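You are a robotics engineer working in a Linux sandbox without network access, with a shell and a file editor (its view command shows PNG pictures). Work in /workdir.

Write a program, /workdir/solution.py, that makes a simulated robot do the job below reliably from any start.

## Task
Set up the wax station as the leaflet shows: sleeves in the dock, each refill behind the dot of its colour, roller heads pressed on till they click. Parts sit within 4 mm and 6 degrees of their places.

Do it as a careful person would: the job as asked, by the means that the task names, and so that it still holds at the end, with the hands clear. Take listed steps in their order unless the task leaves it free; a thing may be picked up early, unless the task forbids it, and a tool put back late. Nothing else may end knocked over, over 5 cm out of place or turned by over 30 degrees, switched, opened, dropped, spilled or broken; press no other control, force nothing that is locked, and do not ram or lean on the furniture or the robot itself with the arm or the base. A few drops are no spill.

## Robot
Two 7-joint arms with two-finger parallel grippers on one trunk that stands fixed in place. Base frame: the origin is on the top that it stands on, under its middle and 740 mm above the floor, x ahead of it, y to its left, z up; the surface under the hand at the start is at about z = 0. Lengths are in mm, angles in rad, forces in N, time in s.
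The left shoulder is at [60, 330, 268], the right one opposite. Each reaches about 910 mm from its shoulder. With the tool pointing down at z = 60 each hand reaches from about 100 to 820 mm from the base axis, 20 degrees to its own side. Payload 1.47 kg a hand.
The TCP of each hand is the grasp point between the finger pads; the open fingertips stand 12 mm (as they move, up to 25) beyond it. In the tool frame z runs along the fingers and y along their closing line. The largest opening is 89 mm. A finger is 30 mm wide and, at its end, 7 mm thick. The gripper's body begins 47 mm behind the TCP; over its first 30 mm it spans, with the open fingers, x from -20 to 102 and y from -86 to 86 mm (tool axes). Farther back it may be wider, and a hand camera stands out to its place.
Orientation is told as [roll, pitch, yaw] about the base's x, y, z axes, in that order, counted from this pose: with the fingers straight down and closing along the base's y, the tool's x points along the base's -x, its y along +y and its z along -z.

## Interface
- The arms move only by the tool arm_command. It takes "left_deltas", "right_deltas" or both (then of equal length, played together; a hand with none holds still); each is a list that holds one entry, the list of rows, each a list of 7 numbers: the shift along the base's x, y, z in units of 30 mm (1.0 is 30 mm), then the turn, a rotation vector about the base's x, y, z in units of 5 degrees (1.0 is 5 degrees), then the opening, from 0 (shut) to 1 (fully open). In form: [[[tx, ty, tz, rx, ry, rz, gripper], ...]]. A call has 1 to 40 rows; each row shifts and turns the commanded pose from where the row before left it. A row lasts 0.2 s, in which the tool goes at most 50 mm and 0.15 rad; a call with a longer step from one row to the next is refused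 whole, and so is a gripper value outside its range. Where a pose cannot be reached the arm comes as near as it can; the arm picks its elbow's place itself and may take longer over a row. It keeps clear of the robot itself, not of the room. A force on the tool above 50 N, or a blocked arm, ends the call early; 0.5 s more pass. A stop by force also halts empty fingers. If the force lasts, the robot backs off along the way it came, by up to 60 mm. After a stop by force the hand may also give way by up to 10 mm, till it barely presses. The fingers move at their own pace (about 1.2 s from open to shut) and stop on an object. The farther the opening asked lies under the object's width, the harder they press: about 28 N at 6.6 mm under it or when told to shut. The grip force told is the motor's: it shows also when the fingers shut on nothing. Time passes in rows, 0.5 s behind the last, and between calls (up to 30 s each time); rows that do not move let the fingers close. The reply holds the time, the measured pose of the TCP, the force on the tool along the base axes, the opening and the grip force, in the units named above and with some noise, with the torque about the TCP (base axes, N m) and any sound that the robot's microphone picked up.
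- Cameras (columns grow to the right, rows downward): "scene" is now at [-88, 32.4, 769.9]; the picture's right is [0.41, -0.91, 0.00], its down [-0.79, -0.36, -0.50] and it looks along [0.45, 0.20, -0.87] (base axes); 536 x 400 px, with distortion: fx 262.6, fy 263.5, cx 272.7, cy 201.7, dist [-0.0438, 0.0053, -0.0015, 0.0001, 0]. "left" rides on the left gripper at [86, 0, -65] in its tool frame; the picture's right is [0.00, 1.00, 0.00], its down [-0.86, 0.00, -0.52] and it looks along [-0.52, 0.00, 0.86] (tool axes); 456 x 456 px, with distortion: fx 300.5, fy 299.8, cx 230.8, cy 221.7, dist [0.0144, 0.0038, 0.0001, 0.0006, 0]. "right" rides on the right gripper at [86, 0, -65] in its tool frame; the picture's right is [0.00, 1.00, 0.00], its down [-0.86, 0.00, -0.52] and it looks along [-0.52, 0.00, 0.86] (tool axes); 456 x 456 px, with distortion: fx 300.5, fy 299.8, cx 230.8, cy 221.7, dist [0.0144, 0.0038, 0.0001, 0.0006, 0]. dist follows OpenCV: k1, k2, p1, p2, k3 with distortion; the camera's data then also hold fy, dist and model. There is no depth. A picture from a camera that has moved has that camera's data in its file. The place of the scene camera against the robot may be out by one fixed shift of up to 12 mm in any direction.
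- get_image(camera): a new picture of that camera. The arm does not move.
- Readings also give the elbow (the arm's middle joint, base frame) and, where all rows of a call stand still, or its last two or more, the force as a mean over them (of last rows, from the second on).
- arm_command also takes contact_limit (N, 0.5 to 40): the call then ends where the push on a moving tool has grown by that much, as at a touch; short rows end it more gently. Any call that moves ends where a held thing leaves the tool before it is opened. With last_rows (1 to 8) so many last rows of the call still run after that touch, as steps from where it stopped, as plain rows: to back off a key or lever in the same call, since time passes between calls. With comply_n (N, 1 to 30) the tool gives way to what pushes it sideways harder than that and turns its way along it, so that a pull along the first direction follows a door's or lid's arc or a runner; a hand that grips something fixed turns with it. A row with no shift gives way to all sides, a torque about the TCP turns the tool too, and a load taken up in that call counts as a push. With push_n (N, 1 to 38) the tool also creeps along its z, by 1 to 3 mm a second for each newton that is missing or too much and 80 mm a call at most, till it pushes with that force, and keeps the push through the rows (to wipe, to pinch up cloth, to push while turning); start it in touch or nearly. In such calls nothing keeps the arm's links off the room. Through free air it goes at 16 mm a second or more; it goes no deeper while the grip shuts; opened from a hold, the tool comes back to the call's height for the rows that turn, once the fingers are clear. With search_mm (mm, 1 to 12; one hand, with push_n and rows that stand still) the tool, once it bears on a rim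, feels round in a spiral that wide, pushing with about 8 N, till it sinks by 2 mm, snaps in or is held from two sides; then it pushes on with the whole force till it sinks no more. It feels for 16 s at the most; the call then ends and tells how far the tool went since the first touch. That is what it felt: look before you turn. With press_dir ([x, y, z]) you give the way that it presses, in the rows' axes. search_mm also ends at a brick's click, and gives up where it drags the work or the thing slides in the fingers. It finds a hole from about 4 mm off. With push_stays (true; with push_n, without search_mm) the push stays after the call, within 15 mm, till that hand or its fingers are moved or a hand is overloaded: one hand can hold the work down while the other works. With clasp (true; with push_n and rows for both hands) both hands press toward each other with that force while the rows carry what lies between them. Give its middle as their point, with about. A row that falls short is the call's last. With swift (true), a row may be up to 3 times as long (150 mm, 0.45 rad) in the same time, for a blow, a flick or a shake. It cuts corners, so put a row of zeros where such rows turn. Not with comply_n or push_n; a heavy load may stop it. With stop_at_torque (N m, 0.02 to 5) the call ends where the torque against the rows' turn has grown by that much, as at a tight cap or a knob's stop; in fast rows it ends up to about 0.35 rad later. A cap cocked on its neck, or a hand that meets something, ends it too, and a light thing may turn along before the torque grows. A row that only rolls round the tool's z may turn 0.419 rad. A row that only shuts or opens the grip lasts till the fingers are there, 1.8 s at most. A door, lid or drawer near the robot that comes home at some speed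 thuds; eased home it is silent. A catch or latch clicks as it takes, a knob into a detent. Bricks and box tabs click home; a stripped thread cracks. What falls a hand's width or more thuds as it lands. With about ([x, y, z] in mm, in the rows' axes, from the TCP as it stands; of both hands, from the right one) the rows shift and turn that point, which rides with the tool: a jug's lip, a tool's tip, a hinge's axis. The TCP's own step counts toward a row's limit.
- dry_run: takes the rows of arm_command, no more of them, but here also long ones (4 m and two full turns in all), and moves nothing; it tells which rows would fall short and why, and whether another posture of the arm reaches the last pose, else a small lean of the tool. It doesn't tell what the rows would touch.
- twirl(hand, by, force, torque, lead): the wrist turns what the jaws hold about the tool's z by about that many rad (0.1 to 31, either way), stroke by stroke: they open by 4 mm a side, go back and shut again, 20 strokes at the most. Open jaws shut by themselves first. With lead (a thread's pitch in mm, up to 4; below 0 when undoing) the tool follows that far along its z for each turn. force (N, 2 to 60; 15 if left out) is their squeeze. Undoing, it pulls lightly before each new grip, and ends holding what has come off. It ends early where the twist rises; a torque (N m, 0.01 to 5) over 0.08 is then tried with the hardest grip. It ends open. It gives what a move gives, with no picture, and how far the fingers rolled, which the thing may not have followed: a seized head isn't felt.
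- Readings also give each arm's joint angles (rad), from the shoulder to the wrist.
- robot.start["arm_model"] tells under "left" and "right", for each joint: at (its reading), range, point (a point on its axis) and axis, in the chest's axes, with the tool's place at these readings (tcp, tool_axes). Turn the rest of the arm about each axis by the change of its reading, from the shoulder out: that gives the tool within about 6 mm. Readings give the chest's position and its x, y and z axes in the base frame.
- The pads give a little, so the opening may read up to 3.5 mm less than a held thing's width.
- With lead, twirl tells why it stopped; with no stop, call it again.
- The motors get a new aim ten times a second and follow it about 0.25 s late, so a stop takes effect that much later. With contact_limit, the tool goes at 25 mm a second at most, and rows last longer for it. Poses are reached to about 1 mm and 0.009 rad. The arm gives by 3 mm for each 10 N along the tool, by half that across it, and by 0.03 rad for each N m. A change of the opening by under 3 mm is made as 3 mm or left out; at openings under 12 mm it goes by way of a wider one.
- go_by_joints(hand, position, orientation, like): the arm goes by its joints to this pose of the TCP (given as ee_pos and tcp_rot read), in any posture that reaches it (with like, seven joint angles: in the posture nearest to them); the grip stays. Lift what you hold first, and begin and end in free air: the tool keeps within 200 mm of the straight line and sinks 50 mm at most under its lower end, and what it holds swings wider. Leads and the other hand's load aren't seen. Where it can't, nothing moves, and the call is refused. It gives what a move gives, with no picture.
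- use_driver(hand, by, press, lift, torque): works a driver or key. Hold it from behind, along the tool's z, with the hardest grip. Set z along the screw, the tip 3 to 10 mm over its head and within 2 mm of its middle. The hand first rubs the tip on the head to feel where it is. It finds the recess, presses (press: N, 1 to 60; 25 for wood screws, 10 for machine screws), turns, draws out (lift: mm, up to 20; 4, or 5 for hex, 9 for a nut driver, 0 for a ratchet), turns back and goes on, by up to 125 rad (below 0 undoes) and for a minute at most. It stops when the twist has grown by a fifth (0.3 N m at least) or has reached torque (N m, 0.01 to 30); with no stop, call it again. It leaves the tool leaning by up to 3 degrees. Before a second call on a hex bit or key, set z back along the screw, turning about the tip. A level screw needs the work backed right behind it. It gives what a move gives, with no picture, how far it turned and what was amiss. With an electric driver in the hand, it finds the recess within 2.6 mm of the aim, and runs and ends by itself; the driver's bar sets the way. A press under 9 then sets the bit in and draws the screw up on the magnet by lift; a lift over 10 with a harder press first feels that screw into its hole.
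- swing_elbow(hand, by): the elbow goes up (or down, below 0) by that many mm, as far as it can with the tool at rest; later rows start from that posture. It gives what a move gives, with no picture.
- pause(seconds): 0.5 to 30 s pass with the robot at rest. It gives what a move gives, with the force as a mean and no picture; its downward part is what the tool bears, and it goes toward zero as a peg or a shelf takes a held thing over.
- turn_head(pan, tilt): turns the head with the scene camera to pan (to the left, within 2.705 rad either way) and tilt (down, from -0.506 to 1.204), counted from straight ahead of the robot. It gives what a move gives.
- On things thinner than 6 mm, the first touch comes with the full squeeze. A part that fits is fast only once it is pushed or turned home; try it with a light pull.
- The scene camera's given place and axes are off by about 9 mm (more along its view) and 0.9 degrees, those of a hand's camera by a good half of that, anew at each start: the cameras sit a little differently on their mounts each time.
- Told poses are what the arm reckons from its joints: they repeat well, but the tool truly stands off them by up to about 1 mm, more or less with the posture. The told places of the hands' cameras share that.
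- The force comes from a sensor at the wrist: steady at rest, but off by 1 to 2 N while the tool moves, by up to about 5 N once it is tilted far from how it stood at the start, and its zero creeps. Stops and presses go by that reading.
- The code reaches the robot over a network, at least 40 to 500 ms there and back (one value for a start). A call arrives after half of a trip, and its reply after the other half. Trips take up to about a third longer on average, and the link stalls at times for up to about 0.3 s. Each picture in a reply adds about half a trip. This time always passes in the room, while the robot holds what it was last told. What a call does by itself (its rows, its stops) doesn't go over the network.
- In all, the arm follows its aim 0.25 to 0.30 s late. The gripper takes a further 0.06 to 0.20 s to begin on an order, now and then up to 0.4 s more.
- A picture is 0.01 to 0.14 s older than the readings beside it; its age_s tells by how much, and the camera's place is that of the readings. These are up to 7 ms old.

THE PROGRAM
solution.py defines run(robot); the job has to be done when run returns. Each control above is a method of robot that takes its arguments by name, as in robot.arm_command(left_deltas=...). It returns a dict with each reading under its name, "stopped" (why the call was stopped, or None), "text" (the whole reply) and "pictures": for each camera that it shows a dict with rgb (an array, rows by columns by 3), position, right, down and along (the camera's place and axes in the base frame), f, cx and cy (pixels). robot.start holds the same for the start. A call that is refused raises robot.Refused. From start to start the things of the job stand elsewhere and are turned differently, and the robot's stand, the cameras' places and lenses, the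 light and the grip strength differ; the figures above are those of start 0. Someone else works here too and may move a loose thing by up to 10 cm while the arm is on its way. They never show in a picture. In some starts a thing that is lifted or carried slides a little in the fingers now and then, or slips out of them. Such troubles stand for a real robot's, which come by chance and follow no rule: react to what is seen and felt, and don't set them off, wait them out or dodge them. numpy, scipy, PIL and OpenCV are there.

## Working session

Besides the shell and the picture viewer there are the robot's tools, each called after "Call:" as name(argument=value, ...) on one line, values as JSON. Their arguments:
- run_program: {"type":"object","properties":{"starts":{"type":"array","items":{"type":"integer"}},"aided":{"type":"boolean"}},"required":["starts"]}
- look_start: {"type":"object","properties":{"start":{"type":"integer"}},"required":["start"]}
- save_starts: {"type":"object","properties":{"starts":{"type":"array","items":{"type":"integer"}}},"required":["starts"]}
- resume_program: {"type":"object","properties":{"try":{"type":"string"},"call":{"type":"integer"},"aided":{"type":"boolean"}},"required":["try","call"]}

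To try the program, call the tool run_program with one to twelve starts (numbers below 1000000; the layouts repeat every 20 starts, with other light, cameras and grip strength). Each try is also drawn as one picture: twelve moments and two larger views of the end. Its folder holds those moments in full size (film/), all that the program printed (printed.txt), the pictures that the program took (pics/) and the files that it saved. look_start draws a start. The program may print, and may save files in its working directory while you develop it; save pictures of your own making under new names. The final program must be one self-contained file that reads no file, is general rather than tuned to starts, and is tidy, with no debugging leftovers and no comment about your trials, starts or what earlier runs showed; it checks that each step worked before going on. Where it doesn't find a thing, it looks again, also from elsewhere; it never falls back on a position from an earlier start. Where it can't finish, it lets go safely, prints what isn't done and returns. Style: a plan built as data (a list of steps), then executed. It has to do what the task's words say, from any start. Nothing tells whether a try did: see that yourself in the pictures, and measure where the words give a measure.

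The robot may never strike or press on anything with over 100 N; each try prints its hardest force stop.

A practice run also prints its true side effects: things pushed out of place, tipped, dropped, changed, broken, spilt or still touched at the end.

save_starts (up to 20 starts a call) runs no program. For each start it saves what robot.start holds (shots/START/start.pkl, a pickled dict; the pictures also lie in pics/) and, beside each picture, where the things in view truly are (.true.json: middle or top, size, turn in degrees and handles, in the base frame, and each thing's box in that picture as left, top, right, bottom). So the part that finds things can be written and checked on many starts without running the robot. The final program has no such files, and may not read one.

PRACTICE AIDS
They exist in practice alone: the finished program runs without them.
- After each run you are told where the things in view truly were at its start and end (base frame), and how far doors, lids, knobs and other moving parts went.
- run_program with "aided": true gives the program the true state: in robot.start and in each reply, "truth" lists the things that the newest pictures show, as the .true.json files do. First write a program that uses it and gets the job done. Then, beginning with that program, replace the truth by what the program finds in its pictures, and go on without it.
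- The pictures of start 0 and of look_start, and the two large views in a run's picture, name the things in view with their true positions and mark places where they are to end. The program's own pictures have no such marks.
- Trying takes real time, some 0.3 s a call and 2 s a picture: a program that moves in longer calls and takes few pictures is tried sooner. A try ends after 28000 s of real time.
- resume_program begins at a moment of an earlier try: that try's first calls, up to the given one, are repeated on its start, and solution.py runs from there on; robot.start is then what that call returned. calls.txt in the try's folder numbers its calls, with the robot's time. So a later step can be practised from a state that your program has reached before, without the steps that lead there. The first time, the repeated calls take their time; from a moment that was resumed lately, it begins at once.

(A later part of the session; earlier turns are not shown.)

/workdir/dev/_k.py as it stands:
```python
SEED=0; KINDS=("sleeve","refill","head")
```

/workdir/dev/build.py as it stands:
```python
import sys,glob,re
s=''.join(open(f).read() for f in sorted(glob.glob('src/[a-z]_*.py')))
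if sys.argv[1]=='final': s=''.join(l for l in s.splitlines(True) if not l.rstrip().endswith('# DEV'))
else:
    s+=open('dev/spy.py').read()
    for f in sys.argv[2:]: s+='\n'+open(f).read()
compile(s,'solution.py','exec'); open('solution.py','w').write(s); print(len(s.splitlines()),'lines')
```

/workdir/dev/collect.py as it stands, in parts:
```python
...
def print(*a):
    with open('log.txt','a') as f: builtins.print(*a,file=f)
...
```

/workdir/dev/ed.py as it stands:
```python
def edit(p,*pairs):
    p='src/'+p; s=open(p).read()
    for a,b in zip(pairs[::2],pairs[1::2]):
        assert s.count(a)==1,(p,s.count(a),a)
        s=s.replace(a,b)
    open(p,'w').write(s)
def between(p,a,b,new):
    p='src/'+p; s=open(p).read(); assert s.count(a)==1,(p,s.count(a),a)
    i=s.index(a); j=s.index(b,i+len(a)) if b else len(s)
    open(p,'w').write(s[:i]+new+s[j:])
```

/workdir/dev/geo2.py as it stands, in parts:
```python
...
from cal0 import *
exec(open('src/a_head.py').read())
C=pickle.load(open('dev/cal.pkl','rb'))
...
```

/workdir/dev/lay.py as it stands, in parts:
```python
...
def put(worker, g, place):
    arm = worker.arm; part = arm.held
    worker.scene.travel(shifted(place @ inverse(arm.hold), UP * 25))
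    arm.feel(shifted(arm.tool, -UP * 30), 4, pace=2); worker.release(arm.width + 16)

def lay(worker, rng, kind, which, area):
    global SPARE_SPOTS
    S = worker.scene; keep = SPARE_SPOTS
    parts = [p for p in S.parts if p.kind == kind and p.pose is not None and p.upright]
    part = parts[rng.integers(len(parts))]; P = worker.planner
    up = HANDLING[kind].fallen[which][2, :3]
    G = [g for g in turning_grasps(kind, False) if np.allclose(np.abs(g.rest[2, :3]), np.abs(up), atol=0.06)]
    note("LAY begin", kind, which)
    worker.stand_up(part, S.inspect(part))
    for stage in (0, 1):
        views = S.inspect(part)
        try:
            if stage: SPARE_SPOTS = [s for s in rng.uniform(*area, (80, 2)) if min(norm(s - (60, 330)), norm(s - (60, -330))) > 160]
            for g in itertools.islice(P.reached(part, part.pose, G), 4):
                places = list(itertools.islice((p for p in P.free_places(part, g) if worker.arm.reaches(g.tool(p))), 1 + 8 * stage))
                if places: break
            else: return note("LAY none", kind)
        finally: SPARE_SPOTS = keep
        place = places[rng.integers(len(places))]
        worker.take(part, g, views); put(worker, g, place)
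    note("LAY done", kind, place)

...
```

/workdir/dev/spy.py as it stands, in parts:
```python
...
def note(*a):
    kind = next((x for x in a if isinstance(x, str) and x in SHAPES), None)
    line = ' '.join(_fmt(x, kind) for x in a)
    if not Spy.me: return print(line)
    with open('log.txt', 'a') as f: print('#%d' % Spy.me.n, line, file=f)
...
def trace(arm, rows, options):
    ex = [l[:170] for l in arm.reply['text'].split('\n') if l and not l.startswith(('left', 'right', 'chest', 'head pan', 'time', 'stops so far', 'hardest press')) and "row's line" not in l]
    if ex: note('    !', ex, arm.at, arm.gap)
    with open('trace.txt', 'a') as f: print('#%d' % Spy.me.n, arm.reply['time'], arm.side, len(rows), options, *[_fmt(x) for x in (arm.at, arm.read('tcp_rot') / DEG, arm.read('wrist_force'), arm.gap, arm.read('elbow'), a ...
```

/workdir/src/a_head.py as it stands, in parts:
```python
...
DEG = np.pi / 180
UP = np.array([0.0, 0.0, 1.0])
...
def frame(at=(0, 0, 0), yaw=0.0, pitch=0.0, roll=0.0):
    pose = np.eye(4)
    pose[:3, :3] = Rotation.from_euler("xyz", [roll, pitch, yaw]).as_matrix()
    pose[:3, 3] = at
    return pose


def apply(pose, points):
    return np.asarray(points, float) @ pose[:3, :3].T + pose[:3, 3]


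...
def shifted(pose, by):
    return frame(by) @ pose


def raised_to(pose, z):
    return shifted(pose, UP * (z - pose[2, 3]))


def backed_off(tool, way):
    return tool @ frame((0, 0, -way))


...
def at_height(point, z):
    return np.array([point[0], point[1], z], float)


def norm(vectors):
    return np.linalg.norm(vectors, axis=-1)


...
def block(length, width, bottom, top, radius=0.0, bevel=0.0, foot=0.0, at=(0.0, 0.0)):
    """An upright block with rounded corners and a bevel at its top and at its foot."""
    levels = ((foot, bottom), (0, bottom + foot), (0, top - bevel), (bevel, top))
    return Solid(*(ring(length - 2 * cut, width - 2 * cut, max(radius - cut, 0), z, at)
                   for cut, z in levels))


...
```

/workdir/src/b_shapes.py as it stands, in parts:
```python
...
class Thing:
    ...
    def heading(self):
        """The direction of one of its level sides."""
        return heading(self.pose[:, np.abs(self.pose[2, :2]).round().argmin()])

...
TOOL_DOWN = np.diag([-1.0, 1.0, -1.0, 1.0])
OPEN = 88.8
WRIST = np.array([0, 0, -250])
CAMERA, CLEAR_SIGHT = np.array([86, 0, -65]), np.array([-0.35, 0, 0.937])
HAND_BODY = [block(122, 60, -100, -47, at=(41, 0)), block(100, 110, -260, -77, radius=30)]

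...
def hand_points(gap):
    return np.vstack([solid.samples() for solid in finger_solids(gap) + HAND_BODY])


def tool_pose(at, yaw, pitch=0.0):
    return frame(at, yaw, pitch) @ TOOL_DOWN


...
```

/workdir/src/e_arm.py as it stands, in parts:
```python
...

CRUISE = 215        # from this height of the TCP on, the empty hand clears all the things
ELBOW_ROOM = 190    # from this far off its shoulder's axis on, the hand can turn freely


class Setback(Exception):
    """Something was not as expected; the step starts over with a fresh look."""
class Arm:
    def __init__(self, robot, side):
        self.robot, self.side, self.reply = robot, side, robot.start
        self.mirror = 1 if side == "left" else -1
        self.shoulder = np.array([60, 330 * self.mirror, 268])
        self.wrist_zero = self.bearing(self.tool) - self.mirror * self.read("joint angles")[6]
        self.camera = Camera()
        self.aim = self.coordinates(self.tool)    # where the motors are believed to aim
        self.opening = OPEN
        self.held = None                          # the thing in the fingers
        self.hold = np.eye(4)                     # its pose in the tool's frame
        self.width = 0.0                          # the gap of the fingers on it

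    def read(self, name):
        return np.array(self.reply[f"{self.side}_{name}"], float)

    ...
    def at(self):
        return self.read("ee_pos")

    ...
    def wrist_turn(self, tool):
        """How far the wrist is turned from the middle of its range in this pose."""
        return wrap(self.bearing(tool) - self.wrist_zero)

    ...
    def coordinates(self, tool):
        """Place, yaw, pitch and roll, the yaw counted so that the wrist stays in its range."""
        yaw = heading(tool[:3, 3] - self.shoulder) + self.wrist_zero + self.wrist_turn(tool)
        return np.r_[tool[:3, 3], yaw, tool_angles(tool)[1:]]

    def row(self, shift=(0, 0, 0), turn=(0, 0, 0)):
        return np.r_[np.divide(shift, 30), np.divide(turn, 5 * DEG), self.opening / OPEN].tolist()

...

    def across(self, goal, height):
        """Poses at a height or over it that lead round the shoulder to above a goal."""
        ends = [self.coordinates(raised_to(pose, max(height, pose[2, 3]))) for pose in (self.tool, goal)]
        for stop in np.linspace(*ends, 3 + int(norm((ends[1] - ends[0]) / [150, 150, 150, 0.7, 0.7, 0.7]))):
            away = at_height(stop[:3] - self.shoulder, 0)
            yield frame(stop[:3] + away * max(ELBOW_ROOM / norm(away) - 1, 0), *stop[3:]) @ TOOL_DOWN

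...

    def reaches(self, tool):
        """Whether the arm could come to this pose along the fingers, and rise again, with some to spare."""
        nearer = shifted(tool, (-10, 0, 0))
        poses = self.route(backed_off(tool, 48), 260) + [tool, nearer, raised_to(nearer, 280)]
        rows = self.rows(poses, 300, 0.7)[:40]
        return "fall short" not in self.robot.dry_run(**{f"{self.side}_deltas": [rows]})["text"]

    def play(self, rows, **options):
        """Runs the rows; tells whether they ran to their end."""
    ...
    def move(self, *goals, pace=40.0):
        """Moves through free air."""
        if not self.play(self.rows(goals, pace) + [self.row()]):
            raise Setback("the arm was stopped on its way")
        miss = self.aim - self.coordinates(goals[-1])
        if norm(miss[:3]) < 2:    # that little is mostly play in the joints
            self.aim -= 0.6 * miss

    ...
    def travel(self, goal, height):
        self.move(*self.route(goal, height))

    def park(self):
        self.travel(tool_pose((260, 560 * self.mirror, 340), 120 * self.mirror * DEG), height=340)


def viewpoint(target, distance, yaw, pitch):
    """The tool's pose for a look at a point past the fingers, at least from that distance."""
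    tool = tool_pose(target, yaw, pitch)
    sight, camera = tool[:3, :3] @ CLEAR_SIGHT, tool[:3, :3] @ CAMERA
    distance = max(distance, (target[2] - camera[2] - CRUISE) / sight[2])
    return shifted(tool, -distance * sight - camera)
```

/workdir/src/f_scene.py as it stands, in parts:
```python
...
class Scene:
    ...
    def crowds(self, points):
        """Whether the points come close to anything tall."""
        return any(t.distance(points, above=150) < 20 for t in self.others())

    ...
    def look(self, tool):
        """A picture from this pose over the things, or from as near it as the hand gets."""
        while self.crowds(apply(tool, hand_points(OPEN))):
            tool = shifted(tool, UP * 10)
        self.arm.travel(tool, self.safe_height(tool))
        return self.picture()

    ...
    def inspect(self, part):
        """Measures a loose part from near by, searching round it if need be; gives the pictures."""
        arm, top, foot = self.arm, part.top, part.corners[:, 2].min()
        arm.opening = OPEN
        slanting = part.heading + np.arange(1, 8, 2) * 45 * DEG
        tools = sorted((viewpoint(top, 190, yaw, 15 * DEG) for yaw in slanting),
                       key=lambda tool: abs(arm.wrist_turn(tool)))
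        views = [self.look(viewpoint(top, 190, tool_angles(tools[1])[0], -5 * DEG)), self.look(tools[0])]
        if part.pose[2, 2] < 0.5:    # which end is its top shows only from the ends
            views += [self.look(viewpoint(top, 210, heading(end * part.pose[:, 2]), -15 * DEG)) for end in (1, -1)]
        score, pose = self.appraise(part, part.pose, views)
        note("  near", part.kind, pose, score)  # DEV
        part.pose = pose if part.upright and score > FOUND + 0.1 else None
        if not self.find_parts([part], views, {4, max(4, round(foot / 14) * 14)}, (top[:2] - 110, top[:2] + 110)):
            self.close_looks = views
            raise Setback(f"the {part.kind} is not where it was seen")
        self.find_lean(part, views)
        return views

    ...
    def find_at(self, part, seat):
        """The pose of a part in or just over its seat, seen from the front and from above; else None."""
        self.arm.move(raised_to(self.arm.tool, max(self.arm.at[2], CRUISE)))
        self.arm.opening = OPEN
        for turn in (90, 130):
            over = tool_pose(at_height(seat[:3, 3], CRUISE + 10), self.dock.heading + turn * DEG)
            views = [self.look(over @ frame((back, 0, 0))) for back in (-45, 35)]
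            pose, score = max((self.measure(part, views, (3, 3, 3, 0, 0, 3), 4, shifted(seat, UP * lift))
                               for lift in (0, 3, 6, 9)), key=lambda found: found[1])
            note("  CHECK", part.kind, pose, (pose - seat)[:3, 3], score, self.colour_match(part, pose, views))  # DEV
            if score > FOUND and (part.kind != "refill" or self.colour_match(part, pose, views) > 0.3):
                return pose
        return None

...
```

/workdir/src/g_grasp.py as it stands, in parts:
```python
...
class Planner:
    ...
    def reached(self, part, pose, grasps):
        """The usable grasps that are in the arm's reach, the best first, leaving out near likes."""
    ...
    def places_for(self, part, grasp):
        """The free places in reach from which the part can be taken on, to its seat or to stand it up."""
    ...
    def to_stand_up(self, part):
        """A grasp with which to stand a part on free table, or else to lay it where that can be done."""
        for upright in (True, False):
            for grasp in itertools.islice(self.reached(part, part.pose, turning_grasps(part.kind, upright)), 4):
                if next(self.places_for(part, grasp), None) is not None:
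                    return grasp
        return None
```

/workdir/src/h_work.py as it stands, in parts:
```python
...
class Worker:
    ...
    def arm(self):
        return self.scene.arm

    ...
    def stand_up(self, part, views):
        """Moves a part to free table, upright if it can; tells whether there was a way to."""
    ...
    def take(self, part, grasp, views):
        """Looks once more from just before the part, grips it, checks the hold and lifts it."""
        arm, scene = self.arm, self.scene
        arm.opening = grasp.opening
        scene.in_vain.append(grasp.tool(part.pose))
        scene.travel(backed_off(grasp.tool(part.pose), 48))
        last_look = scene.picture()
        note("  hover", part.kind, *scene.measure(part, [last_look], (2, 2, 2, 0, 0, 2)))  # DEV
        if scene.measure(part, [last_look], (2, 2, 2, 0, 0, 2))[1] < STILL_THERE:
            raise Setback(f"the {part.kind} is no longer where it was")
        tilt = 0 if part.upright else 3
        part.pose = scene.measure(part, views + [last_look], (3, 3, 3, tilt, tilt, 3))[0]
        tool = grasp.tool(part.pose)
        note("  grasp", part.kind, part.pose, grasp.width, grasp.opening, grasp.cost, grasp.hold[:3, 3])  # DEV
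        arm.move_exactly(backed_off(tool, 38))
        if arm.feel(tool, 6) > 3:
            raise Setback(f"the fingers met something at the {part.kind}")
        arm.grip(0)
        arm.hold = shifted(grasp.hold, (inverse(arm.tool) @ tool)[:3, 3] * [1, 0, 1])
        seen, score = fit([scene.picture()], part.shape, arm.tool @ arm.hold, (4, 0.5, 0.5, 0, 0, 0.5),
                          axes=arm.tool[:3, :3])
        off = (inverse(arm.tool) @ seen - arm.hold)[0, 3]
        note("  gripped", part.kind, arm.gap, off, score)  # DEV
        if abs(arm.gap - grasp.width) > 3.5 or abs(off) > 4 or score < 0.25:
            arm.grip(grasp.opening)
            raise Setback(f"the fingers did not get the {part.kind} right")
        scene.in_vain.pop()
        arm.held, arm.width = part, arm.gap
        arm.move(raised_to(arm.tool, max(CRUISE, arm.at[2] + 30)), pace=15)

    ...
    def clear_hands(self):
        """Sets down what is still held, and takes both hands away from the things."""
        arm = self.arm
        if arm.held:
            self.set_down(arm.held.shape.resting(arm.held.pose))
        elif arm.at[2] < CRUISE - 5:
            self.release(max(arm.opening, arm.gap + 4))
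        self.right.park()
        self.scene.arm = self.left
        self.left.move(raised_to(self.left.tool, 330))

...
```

Call:
run_program(starts=[17,2,3,16,6,8], aided=true)

```text
start 17: the program ran to its end; ended at 638 s after 369 calls; force stops 0; side effects: none; picture: runs/023_start17/film.png
truly, at the start (base frame, mm): wax heater dock middle [277.0, 196.0, 23.0], turned -89.0 degrees; heater sleeve middle [231.0, 553.0, 56.0], turned 56.0 degrees; honey wax refill middle [289.0, -94.0, 66.0], turned -78.0 degrees; heater sleeve middle [220.0, 470.0, 56.0], turned -90.0 degrees; aloe wax refill middle [305.0, -165.0, 66.0], turned -78.0 degrees; heater sleeve middle [220.0, 382.0, 56.0], turned -90.0 degrees; berry wax refill middle [274.0, -24.0, 66.0], turned -78.0 degrees; roller head middle [194.0, -33.0, 21.0], turned -78.0 degrees; roller head middle [211.0, -112.0, 21.0], turned -78.0 degrees; roller head middle [228.0, -190.0, 21.0], turned -78.0 degrees; wax station leaflet middle [479.0, 155.0, 133.0], turned -94.0 degrees; wax refill board middle [250.0, -103.0, 15.0], turned -78.0 degrees
truly, at the end (base frame, mm): wax heater dock middle [277.0, 196.0, 23.0], turned -89.0 degrees; heater sleeve middle [285.0, 197.0, 68.0], turned -89.0 degrees; honey wax refill middle [284.0, 274.0, 88.0], turned -89.0 degrees; heater sleeve middle [288.0, 118.0, 68.0], turned 91.0 degrees; aloe wax refill middle [286.0, 198.0, 88.0], turned -89.0 degrees; heater sleeve middle [284.0, 274.0, 68.0], turned -89.0 degrees; berry wax refill middle [288.0, 118.0, 88.0], turned -89.0 degrees; roller head middle [284.0, 274.0, 153.0], turned -89.0 degrees; roller head middle [288.0, 118.0, 154.0], turned -89.0 degrees; roller head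 middle [286.0, 198.0, 153.0], turned -89.0 degrees; heater sleeve board middle [220.0, 470.0, 3.0], turned -90.0 degrees

start 2: the program ran to its end; ended at 663 s after 372 calls; force stops 0; side effects: none; picture: runs/023_start2/film.png
truly, at the start (base frame, mm): wax heater dock middle [349.0, 135.0, 23.0], turned -91.0 degrees; heater sleeve middle [308.0, 540.0, 56.0], turned 38.0 degrees; honey wax refill middle [360.0, -140.0, 66.0], turned -90.0 degrees; heater sleeve middle [320.0, 420.0, 56.0], turned -90.0 degrees; aloe wax refill middle [360.0, -212.0, 66.0], turned -90.0 degrees; heater sleeve middle [320.0, 332.0, 56.0], turned -90.0 degrees; berry wax refill middle [360.0, -68.0, 66.0], turned -90.0 degrees; roller head middle [280.0, -60.0, 21.0], turned -90.0 degrees; roller head middle [280.0, -140.0, 21.0], turned -90.0 degrees; roller head middle [298.0, -235.0, 21.0], turned 76.0 degrees; wax station leaflet middle [582.0, 129.0, 133.0], turned -92.0 degrees; wax refill board middle [320.0, -140.0, 15.0], turned -90.0 degrees
truly, at the end (base frame, mm): wax heater dock middle [349.0, 135.0, 23.0], turned -91.0 degrees; heater sleeve middle [358.0, 134.0, 68.0], turned -92.0 degrees; honey wax refill middle [360.0, 213.0, 88.0], turned -91.0 degrees; heater sleeve middle [356.0, 56.0, 68.0], turned -92.0 degrees; aloe wax refill middle [358.0, 133.0, 88.0], turned -92.0 degrees; heater sleeve middle [360.0, 213.0, 68.0], turned -91.0 degrees; berry wax refill middle [356.0, 56.0, 88.0], turned -92.0 degrees; roller head middle [360.0, 213.0, 153.0], turned -91.0 degrees; roller head middle [358.0, 133.0, 153.0], turned -92.0 degrees; roller head middle [356.0, 56.0, 153.0], turned 88.0 degrees; heater sleeve board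 middle [320.0, 420.0, 3.0], turned -90.0 degrees

start 3: the program ran to its end; ended at 1156 s after 612 calls; force stops 0; side effects: none; picture: runs/023_start3/film.png
truly, at the start (base frame, mm): wax heater dock middle [335.0, 175.0, 23.0], turned -79.0 degrees; heater sleeve middle [306.0, 563.0, 56.0], turned 151.0 degrees; honey wax refill middle [369.0, -100.0, 66.0], turned -85.0 degrees; heater sleeve middle [320.0, 470.0, 56.0], turned -90.0 degrees; aloe wax refill middle [375.0, -172.0, 66.0], turned -85.0 degrees; heater sleeve middle [317.0, 369.0, 56.0], turned 11.0 degrees; berry wax refill middle [363.0, -29.0, 66.0], turned -85.0 degrees; roller head middle [282.0, -28.0, 21.0], turned -85.0 degrees; roller head middle [289.0, -107.0, 21.0], turned -85.0 degrees; roller head middle [296.0, -187.0, 21.0], turned -85.0 degrees; wax station leaflet middle [558.0, 188.0, 133.0], turned -91.0 degrees; wax refill board middle [329.0, -104.0, 15.0], turned -85.0 degrees
truly, at the end (base frame, mm): wax heater dock middle [336.0, 175.0, 23.0], turned -79.0 degrees; heater sleeve middle [358.0, 100.0, 68.0], turned 101.0 degrees; honey wax refill middle [329.0, 254.0, 88.0], turned -79.0 degrees; heater sleeve middle [344.0, 177.0, 68.0], turned -79.0 degrees; aloe wax refill middle [343.0, 178.0, 88.0], turned -79.0 degrees; heater sleeve middle [329.0, 254.0, 68.0], turned -79.0 degrees; berry wax refill middle [358.0, 101.0, 88.0], turned -79.0 degrees; roller head middle [329.0, 254.0, 153.0], turned -79.0 degrees; roller head middle [358.0, 101.0, 153.0], turned -80.0 degrees; roller head middle [343.0, 178.0, 154.0], turned -79.0 degrees; wax station leaflet middle [558.0, 188.0, 133.0], turned -91.0 degrees; wax refill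 board middle [329.0, -104.0, 15.0], turned -85.0 degrees; heater sleeve board middle [320.0, 470.0, 3.0], turned -90.0 degrees

start 16: the program ran to its end; ended at 933 s after 444 calls; force stops 0; side effects: none; picture: runs/023_start16/film.png
truly, at the start (base frame, mm): wax heater dock middle [300.0, 191.0, 23.0], turned -70.0 degrees; heater sleeve middle [270.0, 558.0, 56.0], turned -90.0 degrees; honey wax refill middle [310.0, -90.0, 66.0], turned -90.0 degrees; heater sleeve middle [259.0, 476.0, 56.0], turned 174.0 degrees; aloe wax refill middle [310.0, -162.0, 66.0], turned -90.0 degrees; heater sleeve middle [270.0, 382.0, 56.0], turned -90.0 degrees; berry wax refill middle [310.0, -18.0, 66.0], turned -90.0 degrees; roller head middle [230.0, -10.0, 21.0], turned -90.0 degrees; roller head middle [230.0, -90.0, 21.0], turned -90.0 degrees; roller head middle [230.0, -170.0, 21.0], turned -90.0 degrees; wax station leaflet middle [523.0, 183.0, 133.0], turned -90.0 degrees; wax refill board middle [270.0, -90.0, 15.0], turned -90.0 degrees; heater sleeve board middle [270.0, 470.0, 3.0], turned -90.0 degrees
truly, at the end (base frame, mm): wax heater dock middle [300.0, 190.0, 23.0], turned -70.0 degrees; heater sleeve middle [334.0, 120.0, 68.0], turned 110.0 degrees; honey wax refill middle [279.0, 267.0, 88.0], turned -70.0 degrees; heater sleeve middle [280.0, 267.0, 68.0], turned 110.0 degrees; aloe wax refill middle [307.0, 195.0, 88.0], turned -70.0 degrees; heater sleeve middle [307.0, 194.0, 68.0], turned -70.0 degrees; berry wax refill middle [334.0, 120.0, 88.0], turned -70.0 degrees; roller head middle [279.0, 267.0, 153.0], turned -70.0 degrees; roller head middle [307.0, 195.0, 153.0], turned -70.0 degrees;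 roller head middle [334.0, 120.0, 153.0], turned 110.0 degrees; heater sleeve board middle [270.0, 470.0, 3.0], turned -90.0 degrees

start 6: the program ran to its end; ended at 777 s after 377 calls; force stops 0; side effects: none; picture: runs/023_start6/film.png
truly, at the start (base frame, mm): wax heater dock middle [399.0, 136.0, 23.0], turned -94.0 degrees; heater sleeve middle [320.0, 508.0, 56.0], turned -90.0 degrees; honey wax refill middle [360.0, -140.0, 66.0], turned -90.0 degrees; heater sleeve middle [301.0, 410.0, 56.0], turned 75.0 degrees; aloe wax refill middle [360.0, -212.0, 66.0], turned -90.0 degrees; heater sleeve middle [320.0, 332.0, 56.0], turned -90.0 degrees; berry wax refill middle [360.0, -68.0, 66.0], turned -90.0 degrees; roller head middle [280.0, -60.0, 21.0], turned -90.0 degrees; roller head middle [269.0, -130.0, 21.0], turned 2.0 degrees; roller head middle [280.0, -220.0, 21.0], turned -90.0 degrees; wax station leaflet middle [567.0, 108.0, 133.0], turned -90.0 degrees; wax refill board middle [320.0, -140.0, 15.0], turned -90.0 degrees; heater sleeve board middle [320.0, 420.0, 3.0], turned -90.0 degrees
truly, at the end (base frame, mm): wax heater dock middle [399.0, 136.0, 23.0], turned -94.0 degrees; heater sleeve middle [402.0, 59.0, 68.0], turned 86.0 degrees; honey wax refill middle [411.0, 215.0, 88.0], turned -94.0 degrees; heater sleeve middle [412.0, 214.0, 68.0], turned -94.0 degrees; aloe wax refill middle [407.0, 134.0, 88.0], turned -94.0 degrees; heater sleeve middle [407.0, 135.0, 68.0], turned -94.0 degrees; berry wax refill middle [401.0, 59.0, 88.0], turned -94.0 degrees; roller head middle [411.0, 215.0, 153.0], turned -94.0 degrees; roller head middle [401.0, 59.0, 153.0], turned 86.0 degrees; roller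 head middle [407.0, 134.0, 153.0], turned -94.0 degrees; heater sleeve board middle [320.0, 420.0, 3.0], turned -90.0 degrees

start 8: the program ran to its end; ended at 1065 s after 601 calls; force stops 15, the hardest at 81 N; side effects: none; picture: runs/023_start8/film.png
truly, at the start (base frame, mm): wax heater dock middle [338.0, 187.0, 23.0], turned -89.0 degrees; heater sleeve middle [305.0, 568.0, 56.0], turned -89.0 degrees; honey wax refill middle [360.0, -90.0, 66.0], turned -90.0 degrees; heater sleeve middle [321.0, 489.0, 56.0], turned -95.0 degrees; aloe wax refill middle [360.0, -162.0, 66.0], turned -90.0 degrees; heater sleeve middle [306.0, 380.0, 56.0], turned -129.0 degrees; berry wax refill middle [360.0, -18.0, 66.0], turned -90.0 degrees; roller head middle [280.0, -10.0, 21.0], turned -90.0 degrees; roller head middle [280.0, -90.0, 21.0], turned -90.0 degrees; roller head middle [280.0, -170.0, 21.0], turned -90.0 degrees; wax station leaflet middle [551.0, 250.0, 133.0], turned -94.0 degrees; wax refill board middle [320.0, -90.0, 15.0], turned -90.0 degrees; heater sleeve board middle [306.0, 480.0, 3.0], turned -89.0 degrees
truly, at the end (base frame, mm): wax heater dock middle [338.0, 187.0, 23.0], turned -89.0 degrees; heater sleeve middle [349.0, 109.0, 68.0], turned 91.0 degrees; honey wax refill middle [344.0, 265.0, 88.0], turned -89.0 degrees; heater sleeve middle [345.0, 264.0, 68.0], turned 91.0 degrees; aloe wax refill middle [319.0, -297.0, 25.0], turned -160.0 degrees; heater sleeve middle [347.0, 187.0, 68.0], turned 91.0 degrees; berry wax refill middle [360.0, -18.0, 66.0], turned -90.0 degrees; roller head middle [280.0, -10.0, 21.0], turned -90.0 degrees; roller head middle [344.0, 265.0, 153.0], turned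 -89.0 degrees; roller head middle [280.0, -170.0, 21.0], turned -90.0 degrees; heater sleeve board middle [306.0, 480.0, 3.0], turned -90.0 degrees
Not done: refill in bay 2, because the arm was stopped on its way.
Not done: refill in bay 3, because the arm was stopped on its way.
Not done: head in bay 2, because there is no refill in bay 2.
Not done: head in bay 3, because there is no refill in bay 3.
```

```bash
cd /workdir && python3 dev/sum.py 023 | grep -E "^023|^    " | cut -c1-200
```

```text
023_start16
    #52 LAY none sleeve
    #123 LAY done refill <274 -333 24 y120 t90>
    #147 LAY none head
    #299 STANDUP left refill <273 -333 24 y-125 t90> 23 [120 40 0]
    #310 SETDOWN <130 50 -0 y99 t0> [100 -49 -0] [138 181 514]
023_start17
    #52 LAY none sleeve
    #76 LAY none refill
    #100 LAY none head
023_start2
    #52 LAY none sleeve
    #76 LAY none refill
    #100 LAY none head
023_start3
    #54 LAY none sleeve
    #78 LAY none refill
    #150 LAY done head <124 -97 25 y80 t90>
    #276 SETBACK refill in bay 2 it slipped out of the fingers
    #418 STANDUP left head <124 -98 25 y60 t90> 25 [79 39 -0]
    #424 SETBACK head in bay 3 the fingers met something at the head
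    #504 STANDUP left head <124 -98 25 y-116 t91> 25 [79 20 0]
    #570 SETDOWN <136 94 11 y140 t30> [139 -40 0] [324 223 355]
023_start6
    #52 LAY none sleeve
    #77 LAY none refill
    #101 LAY none head
023_start8
    #52 LAY none sleeve
    #119 LAY done refill <373 -276 24 y20 t90>
    #130 LAY SETBACK the fingers met something at the head
    #310 SETBACK refill in bay 2 neither hand can get at the refill
    #376 SETBACK refill in bay 2 neither hand can get at the refill
    #424 ! ['stopped in row 4 (right hand): the force on the tool passed its limit at 64 N (the readings are from after the stop) (hand on the other arm); the commanded pose is now th'] [293 
    #424 SETBACK refill in bay 2 the arm was stopped on its way
    #427 ! ['stopped in row 6 (right hand): the force on the tool passed its limit at 62 N (the readings are from after the stop) (hand on the other arm); the commanded pose is now th'] [354 
    #427 SETBACK refill in bay 2 the arm was stopped on its way
    #479 ! ['stopped in row 7 (right hand): the force on the tool passed its limit at 67 N (the readings are from after the stop) (hand on the other arm); the commanded pose is now th'] [274 
    #479 SETBACK refill in bay 2 the arm was stopped on its way
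    #529 ! ['stopped in row 5 (right hand): the force on the tool passed its limit at 71 N (the readings are from after the stop) (hand on the other arm); the commanded pose is now th'] [286 
    #529 SETBACK refill in bay 2 the arm was stopped on its way
    #532 ! ['stopped in row 1 (left hand): the arm was blocked (hand on the other arm)'] [325 -247 214] 88
    #532 SETBACK refill in bay 2 the arm was stopped on its way
    #533 ! ['stopped in row 3 (left hand): the force on the tool passed its limit at 57 N (the readings are from after the stop) (hand on the other arm); the commanded pose is now the'] [273 
    #533 SETBACK refill in bay 2 the arm was stopped on its way
    #534 ! ['stopped in row 3 (left hand): the force on the tool passed its limit at 68 N (the readings are from after the stop) (hand on the other arm); the commanded pose is now the'] [266 
    #534 SETBACK refill in bay 3 the arm was stopped on its way
    #535 ! ['stopped in row 3 (left hand): the force on the tool passed its limit at 71 N (the readings are from after the stop) (hand on the other arm); the commanded pose is now the'] [259 
    #535 SETBACK refill in bay 3 the arm was stopped on its way
    #536 ! ['stopped in row 3 (right hand): the force on the tool passed its limit at 61 N (the readings are from after the stop) (hand on the other arm); the commanded pose is now th'] [252 
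    #536 SETBACK refill in bay 3 the arm was stopped on its way
    #537 ! ['stopped in row 3 (right hand): the force on the tool passed its limit at 59 N (the readings are from after the stop) (hand on the other arm); the commanded pose is now th'] [245 
    #537 SETBACK refill in bay 3 the arm was stopped on its way
    #538 ! ['stopped in row 3 (left hand): the force on the tool passed its limit at 72 N (the readings are from after the stop) (hand on the other arm); the commanded pose is now the'] [237 
    #538 SETBACK refill in bay 3 the arm was stopped on its way
    #539 ! ['stopped in row 3 (left hand): the force on the tool passed its limit at 61 N (the readings are from after the stop) (hand on the other arm); the commanded pose is now the'] [230 
    #539 SETBACK refill in bay 3 the arm was stopped on its way
    #540 ! ['stopped in row 3 (left hand): the force on the tool passed its limit at 63 N (the readings are from after the stop) (hand on the other arm); the commanded pose is now the'] [223 
```

```bash
cd /workdir && cat > dev/sh.sh <<'E'
l(){ awk -F'[# ]' -v a=$2 -v b=$3 '$2>=a && $2<=b' runs/$1/log.txt | cut -c1-200; echo; }
t(){ awk -F'[# ]' -v a=$2 -v b=$3 '$2>=a && $2<=b' runs/$1/trace.txt | python3 -c "
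import sys,re
for l in sys.stdin:
    a,b=l.rstrip().rsplit('[',1); print(re.sub(r'\.\d\d','',a)+'['+b)"; echo; }
E
. dev/sh.sh; l 023_start8 255 312 | grep -v "large\|found"; t 023_start8 270 312; t 023_start8 418 428;  l 023_start8 119 130; t 023_start8 127 131; l 023_start3 400 424; t 023_start3 419 425
```

```text
#257   CHECK refill <344.8 264.8 29.3 y-88.5 t0>(err -0.2 -0.2 -0.7 y0.5) [1.02 -0.14 -0.70] 0.60 1.00
#257 STEP refill in bay 2
#265   near refill <374.1 -277.2 25.3 y6.1 t91>(err 0.5 0.1 -0.5 y-13.9) 0.71
#265   lean refill <374.1 -277.3 25.4 y7.0 t91>(err 0.6 0.1 -0.5 y-13.0) 90.87 -0.00
#292 calib 0 0.00 [0.00 0.00 0.00 0.00 0.00 0.00 0.00 0.00 0.00]
#300   near refill <371.8 -273.8 24.9 y-33.6 t91>(err -1.9 3.8 -0.8 y-53.6) 0.05
#300   lean refill <274.6 -304.4 4.2 y22.8 t64>(err 4.5 11.3 4.3 y2.8) 64.37 0.02
#310 SETBACK refill in bay 2 neither hand can get at the refill

#276 574.7 left 33 {} [352 -273 218] [0 -7 162] [0 0 0] 88 [194 81 364] [1.04 1.07 0.19 0.43 -0.07 1.74 0.83]
#277 577.1 right 23 {} [273 -389 313] [0 -0 -129] [-0 -0 -0] 88 [-143 -367 480] [0.12 -0.94 -0.23 2.49 -0.19 1.58 -0.90]
#279 578.5 right 16 {} [273 -389 313] [0 0 -129] [-0 -0 -0] 88 [-143 -367 481] [0.12 -0.94 -0.23 2.49 -0.19 1.58 -0.90]
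#281 579.9 right 19 {} [273 -389 313] [0 0 -129] [-0 -0 -0] 88 [-143 -367 481] [0.12 -0.94 -0.23 2.49 -0.19 1.58 -0.90]
#283 581.2 right 16 {} [273 -389 313] [0 0 -129] [-0 -0 -0] 88 [-143 -367 481] [0.12 -0.94 -0.23 2.49 -0.19 1.58 -0.90]
#285 582.6 right 19 {} [273 -389 313] [0 0 -129] [-0 -0 -0] 88 [-143 -367 481] [0.12 -0.94 -0.23 2.49 -0.19 1.58 -0.90]
#287 584.1 right 19 {} [273 -389 313] [0 0 -129] [-0 -0 -0] 88 [-143 -367 481] [0.12 -0.94 -0.23 2.49 -0.19 1.58 -0.90]
#289 585.4 right 19 {} [273 -389 313] [0 0 -129] [-0 -0 -0] 88 [-143 -367 481] [0.12 -0.94 -0.23 2.49 -0.19 1.58 -0.90]
#291 586.8 right 19 {} [273 -389 313] [0 0 -129] [-0 -0 -0] 88 [-143 -367 481] [0.12 -0.94 -0.23 2.49 -0.19 1.58 -0.90]
#293 588.2 right 7 {} [273 -389 313] [0 0 -129] [-0 -0 -0] 88 [-143 -367 481] [0.12 -0.94 -0.23 2.49 -0.19 1.58 -0.90]
#295 589.7 right 13 {} [273 -388 311] [0 0 -130] [-0 -0 -0] 88 [-144 -366 481] [0.12 -0.95 -0.23 2.50 -0.18 1.57 -0.89]
#297 591.1 right 7 {} [273 -388 311] [0 0 -130] [-0 -0 -0] 88 [-144 -366 481] [0.12 -0.95 -0.23 2.50 -0.18 1.57 -0.89]
#299 592.5 right 36 {} [273 -388 311] [0 0 -130] [-0 -0 -0] 88 [-144 -366 481] [0.12 -0.95 -0.23 2.50 -0.18 1.57 -0.89]
#309 600.4 right 8 {} [259 -560 340] [0 0 -119] [-0 0 -0] 88 [-119 -386 498] [0.14 -0.82 -0.63 2.23 -0.45 1.62 -1.40]
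#310 601.4 left 4 {} [352 -272 221] [0 -7 162] [-0 -0 0] 88 [194 82 364] [1.04 1.07 0.18 0.41 -0.06 1.75 0.83]
#311 603.0 right 4 {} [259 -559 340] [0 0 -119] [-0 0 -0] 88 [-119 -386 498] [0.14 -0.82 -0.63 2.23 -0.45 1.62 -1.40]
#312 604.0 left 4 {} [351 -271 224] [0 -7 162] [-0 -0 0] 88 [193 86 373] [1.04 1.03 0.15 0.47 -0.03 1.73 0.82]

#418 747.6 right 19 {} [274 -382 312] [-0 0 -129] [-1 -1 -1] 88 [-144 -366 482] [0.12 -0.94 -0.22 2.50 -0.17 1.57 -0.89]
#420 749.1 right 19 {} [274 -382 312] [-0 0 -129] [-1 -1 -1] 88 [-144 -366 482] [0.12 -0.94 -0.22 2.50 -0.17 1.57 -0.89]
#422 750.5 right 19 {} [274 -382 312] [-0 0 -129] [-1 -1 -1] 88 [-144 -366 482] [0.12 -0.94 -0.22 2.50 -0.17 1.57 -0.89]
#424 752.5 right 7 {} [293 -350 284] [-0 4 -125] [-1 -0 -0] 88 [-141 -376 482] [0.17 -0.94 -0.22 2.59 -0.12 1.44 -0.89]
#425 753.6 right 9 {} [293 -350 313] [-0 2 -125] [-0 0 -1] 88 [-134 -375 489] [0.18 -0.91 -0.20 2.49 -0.11 1.52 -0.89]
#426 754.6 left 4 {} [374 -272 227] [4 -8 163] [0 -0 0] 88 [206 90 365] [0.97 1.07 0.29 0.42 -0.10 1.71 0.82]
#427 756.5 left 13 {} [354 -214 163] [3 -14 139] [3 0 -8] 88 [211 134 433] [0.85 0.81 0.31 1.04 -0.09 1.52 0.41]
#428 757.6 left 1 {} [357 -227 228] [4 -4 137] [0 -0 0] 88 [191 154 469] [0.85 0.66 0.32 1.13 -0.10 1.42 0.40]

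#119 LAY done refill <373.1 -276.7 24.5 y20.0 t90>(err -41.4 -206.5 -41.5 y-70.0)
#119 LAY begin head 1
#123   near head <280.0 -10.2 5.4 y90.0 t0>(err -0.0 -0.2 -0.6 y0.0) 0.71
#123   lean head <280.0 -10.4 5.6 y89.7 t1>(err -0.0 -0.3 -0.4 y-0.3) 0.50 0.03
#126   STANDUP left head <280.0 -10.2 5.4 y90.0 t0>(err -0.0 -0.2 -0.6 y0.0) 51 [0.02 10.00 -0.00]
#128   hover head <279.6 -9.9 5.6 y89.9 t0>(err -0.4 0.1 -0.4 y-0.1) 0.68
#128   grasp head <279.9 -10.0 5.0 y90.0 t0>(err -0.1 0.0 -1.0 y-0.0) 51 67 18.61 [-1.82 0.00 36.31]
#130 LAY SETBACK the fingers met something at the head

#127 276.9 left 26 {} [293 -11 88] [0 10 0] [0 -0 0] 66 [120 269 553] [0.59 0.12 0.32 2.33 0.14 0.81 -2.33]
#129 278.8 left 3 {} [291 -10 78] [0 9 0] [0 0 0] 66 [123 266 552] [0.60 0.14 0.32 2.35 0.13 0.78 -2.32]
#130 281.1 left 8 {'contact_limit': 6} [287 -10 52] [-0 9 0] [-0 0 2] 66 [136 257 547] [0.60 0.19 0.33 2.38 0.12 0.68 -2.31]
#131 282.3 left 1 {} [287 -11 53] [0 9 -0] [-0 -0 1] 70 [137 257 546] [0.60 0.19 0.33 2.37 0.12 0.70 -2.32]

#407   CHECK head <343.4 177.6 137.5 y-79.2 t0>(err 0.4 -0.4 -1.5 y-0.2) [-0.24 0.34 -0.49] 0.57 0.99
#407 STEP head in bay 3
#415   near head <124.9 -98.6 25.8 y62.1 t90>(err 0.6 0.2 -0.2 y-16.9) 0.65
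#415 found head <124.9 -98.6 25.8 y60.6 t90>(err 0.6 0.2 -0.2 y-18.4) 0.65
#415   lean head <124.9 -98.6 25.8 y62.1 t90>(err 0.6 0.2 -0.2 y-16.9) 89.76 0.00
#418   STANDUP left head <124.9 -98.6 25.8 y60.6 t90>(err 0.6 0.2 -0.2 y-18.4) 25 [79.38 39.73 -0.12]
#420   hover head <125.3 -98.1 26.4 y60.4 t90>(err 1.1 0.7 0.5 y-18.6) 0.70
#420   grasp head <125.0 -98.4 25.7 y140.6 t90>(err 0.7 0.4 -0.3 y61.6) 25 41 3.66 [8.04 0.00 19.14]
#424 SETBACK head in bay 3 the fingers met something at the head

#419 928.4 left 36 {} [134 -50 72] [-0 39 79] [1 0 1] 41 [176 296 540] [3.01 -0.32 -1.97 2.96 -0.42 -0.48 -0.38]
#421 930.5 left 2 {} [132 -56 64] [0 39 79] [0 0 1] 41 [200 291 528] [3.06 -0.42 -1.93 2.95 -0.14 -0.50 -0.62]
#422 932.0 left 2 {} [132 -56 64] [0 39 79] [0 0 1] 41 [198 292 528] [3.06 -0.42 -1.93 2.95 -0.14 -0.50 -0.62]
#423 933.4 left 2 {} [133 -56 64] [0 39 79] [0 0 1] 41 [199 293 527] [3.05 -0.42 -1.93 2.95 -0.14 -0.50 -0.62]
#424 935.8 left 8 {'contact_limit': 6} [130 -68 48] [0 40 79] [0 0 1] 41 [350 301 325] [3.06 -1.37 -1.62 2.76 0.95 -0.99 -1.97]
#425 937.2 left 1 {} [131 -68 48] [0 40 79] [0 0 1] 45 [350 301 325] [3.06 -1.36 -1.62 2.76 0.95 -0.99 -1.96]
```

```bash
cd /workdir && python3 - <<'E'
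exec(open('dev/ed.py').read())
edit('e_arm.py','''CRUISE = 215        # from this height of the TCP on, the empty hand clears all the things
ELBOW_ROOM = 190    # from this far off its shoulder's axis on, the hand can turn freely
''','''CRUISE = 215    # from this height of the TCP on, the empty hand clears all the parts
''')
between('e_arm.py','    def across(self, goal, height):','    def reaches(self','''    def eased(self, tool, nearest=190):
        """The pose, shifted level till the arm is neither folded up nor stretched out in it."""
        hand, wrist = at_height(tool[:3, 3] - self.shoulder, 0), apply(tool, WRIST) - self.shoulder
        farthest = np.sqrt(max(632 ** 2 - wrist[2] ** 2, 0)) + 72
        return shifted(tool, hand * max(nearest / norm(hand) - 1, 0)
                       + at_height(wrist, 0) * min(farthest / norm(wrist[:2]) - 1, 0))

    def across(self, goal, height):
        """Poses at a height or over it that lead round the shoulder to above a goal."""
        start, end = (self.coordinates(at_least(pose, height)) for pose in (self.tool, goal))
        count = 3 + int(max(norm((end - start)[:3]) / 150, norm((end - start)[3:]) / 0.7))
        return [self.eased(frame(p[:3], *p[3:]) @ TOOL_DOWN) for p in np.linspace(start, end, count)]

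    def route(self, goal, height):
        """The poses on the way up, across and down to a goal."""
        return [at_least(self.tool, CRUISE), *self.across(goal, height), at_least(goal, CRUISE), goal]

''')
edit('e_arm.py','''poses = self.route(backed_off(tool, 48), 260) + [tool, nearer, raised_to(nearer, 280)]
        rows = self.rows(poses, 300, 0.7)[:40]''','''poses = self.route(backed_off(tool, 48), 260) + [tool, nearer, at_least(nearer, CRUISE)]
        rows = self.rows(poses, 300, 0.7)[:40]''',
'''        """Moves through free air."""
        if not self.play(self.rows(goals, pace) + [self.row()]):
''','''        """Moves through free air; once it has knocked on something, only slowly."""
        caution = {"contact_limit": 12} if self.knocked else {}
        if not self.play(self.rows(goals, pace) + [self.row()], **caution):
            self.knocked = True
''','''        self.opening = OPEN
        self.held = None ''','''        self.opening = OPEN
        self.knocked = False
        self.held = None ''',
'''        self.travel(tool_pose((260, 560 * self.mirror, 340), 120 * self.mirror * DEG), height=340)
''','''        """Takes the hand out of the other arm's way."""
        place = np.array([260, 560 * self.mirror, 340])
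        self.travel(tool_pose(place, 120 * self.mirror * DEG), height=340)
        if norm(self.at - place) > 40:
            raise Setback(f"the {self.side} arm does not get out of the way")
''')
edit('a_head.py','''def backed_off(''','''def at_least(pose, z):
    return raised_to(pose, max(pose[2, 3], z))


def backed_off(''')
edit('f_scene.py','''        while self.crowds(apply(tool, hand_points(OPEN))):
            tool = shifted(tool, UP * 10)
''','''        tool = self.arm.eased(tool, nearest=145)
        while self.crowds(apply(tool, hand_points(OPEN))):
            tool = shifted(tool, UP * 10)
''','self.arm.move(raised_to(self.arm.tool, max(self.arm.at[2], CRUISE)))','self.arm.move(at_least(self.arm.tool, CRUISE))')
edit('h_work.py','self.left.move(raised_to(self.left.tool, 330))','self.left.travel(self.left.eased(raised_to(self.left.tool, 330)), CRUISE)',
'arm.move(raised_to(arm.tool, max(CRUISE, arm.at[2] + 30)), pace=15)','arm.move(at_least(shifted(arm.tool, UP * 30), CRUISE), pace=15)')
edit('b_shapes.py','HAND_BODY = [block(122, 60, -100, -47, at=(41, 0)), block(100, 110, -260, -77, radius=30)]','HAND_BODY = [block(124, 64, -100, -46, at=(41, 0)), block(108, 114, -260, -73, radius=30)]')
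s=open('dev/lay.py').read()
s=s.replace('''    worker.stand_up(part, S.inspect(part))
''','''    views = S.inspect(part); g = P.to_stand_up(part)
    place = g and next((p for p in itertools.islice(P.places_for(part, g), 30) if any(P.reached(part, p, G))), None)
    if place is None: return note("LAY no place", kind)
    worker.take(part, g, views); put(worker, g, place)
''')
open('dev/lay.py','w').write(s)
E
sed -n '/def rows/,/return rows/p' src/e_arm.py; echo 'SEED=1; KINDS=("sleeve","refill","head")' > dev/_k.py; python3 dev/build.py dev dev/_k.py dev/lay.py
```

```text
    def rows(self, goals, pace, swing=0.13):
        """The rows that lead through the poses, each of at most pace mm and swing rad."""
        rows, stops = [], [self.aim] + [self.coordinates(goal) for goal in goals]
        for start, end in zip(stops, stops[1:]):
            count = int(0.9999 + max(norm((end - start)[:3]) / pace, norm((end - start)[3:]) / swing))
            path = [frame(p[:3], *p[3:]) for p in np.linspace(start, end, count + 1)]
            for a, b in zip(path, path[1:]):
                turn = Rotation.from_matrix(b[:3, :3] @ a[:3, :3].T).as_rotvec()
                rows.append(self.row((b - a)[:3, 3], turn))
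        return rows
1452 lines
```

```bash
cd /workdir && python3 - <<'E'
exec(open('dev/ed.py').read())
edit('f_scene.py','''        if part.pose[2, 2] < 0.5:    # which end is its top shows only from the ends
            views += [self.look(viewpoint(top, 210, heading(end * part.pose[:, 2]), -15 * DEG)) for end in (1, -1)]
''','''        for end in (1, -1) if part.pose[2, 2] < 0.5 else ():    # a lying part's top shows from its ends
            tools = [viewpoint(top, 210, heading(end * part.pose[:, 2]) + yaw * DEG, -15 * DEG) for yaw in (-30, 30)]
            views.append(self.look(min(tools, key=lambda tool: abs(arm.wrist_turn(tool)))))
''')
E
python3 dev/build.py dev dev/_k.py dev/lay.py
```

```text
1453 lines
```

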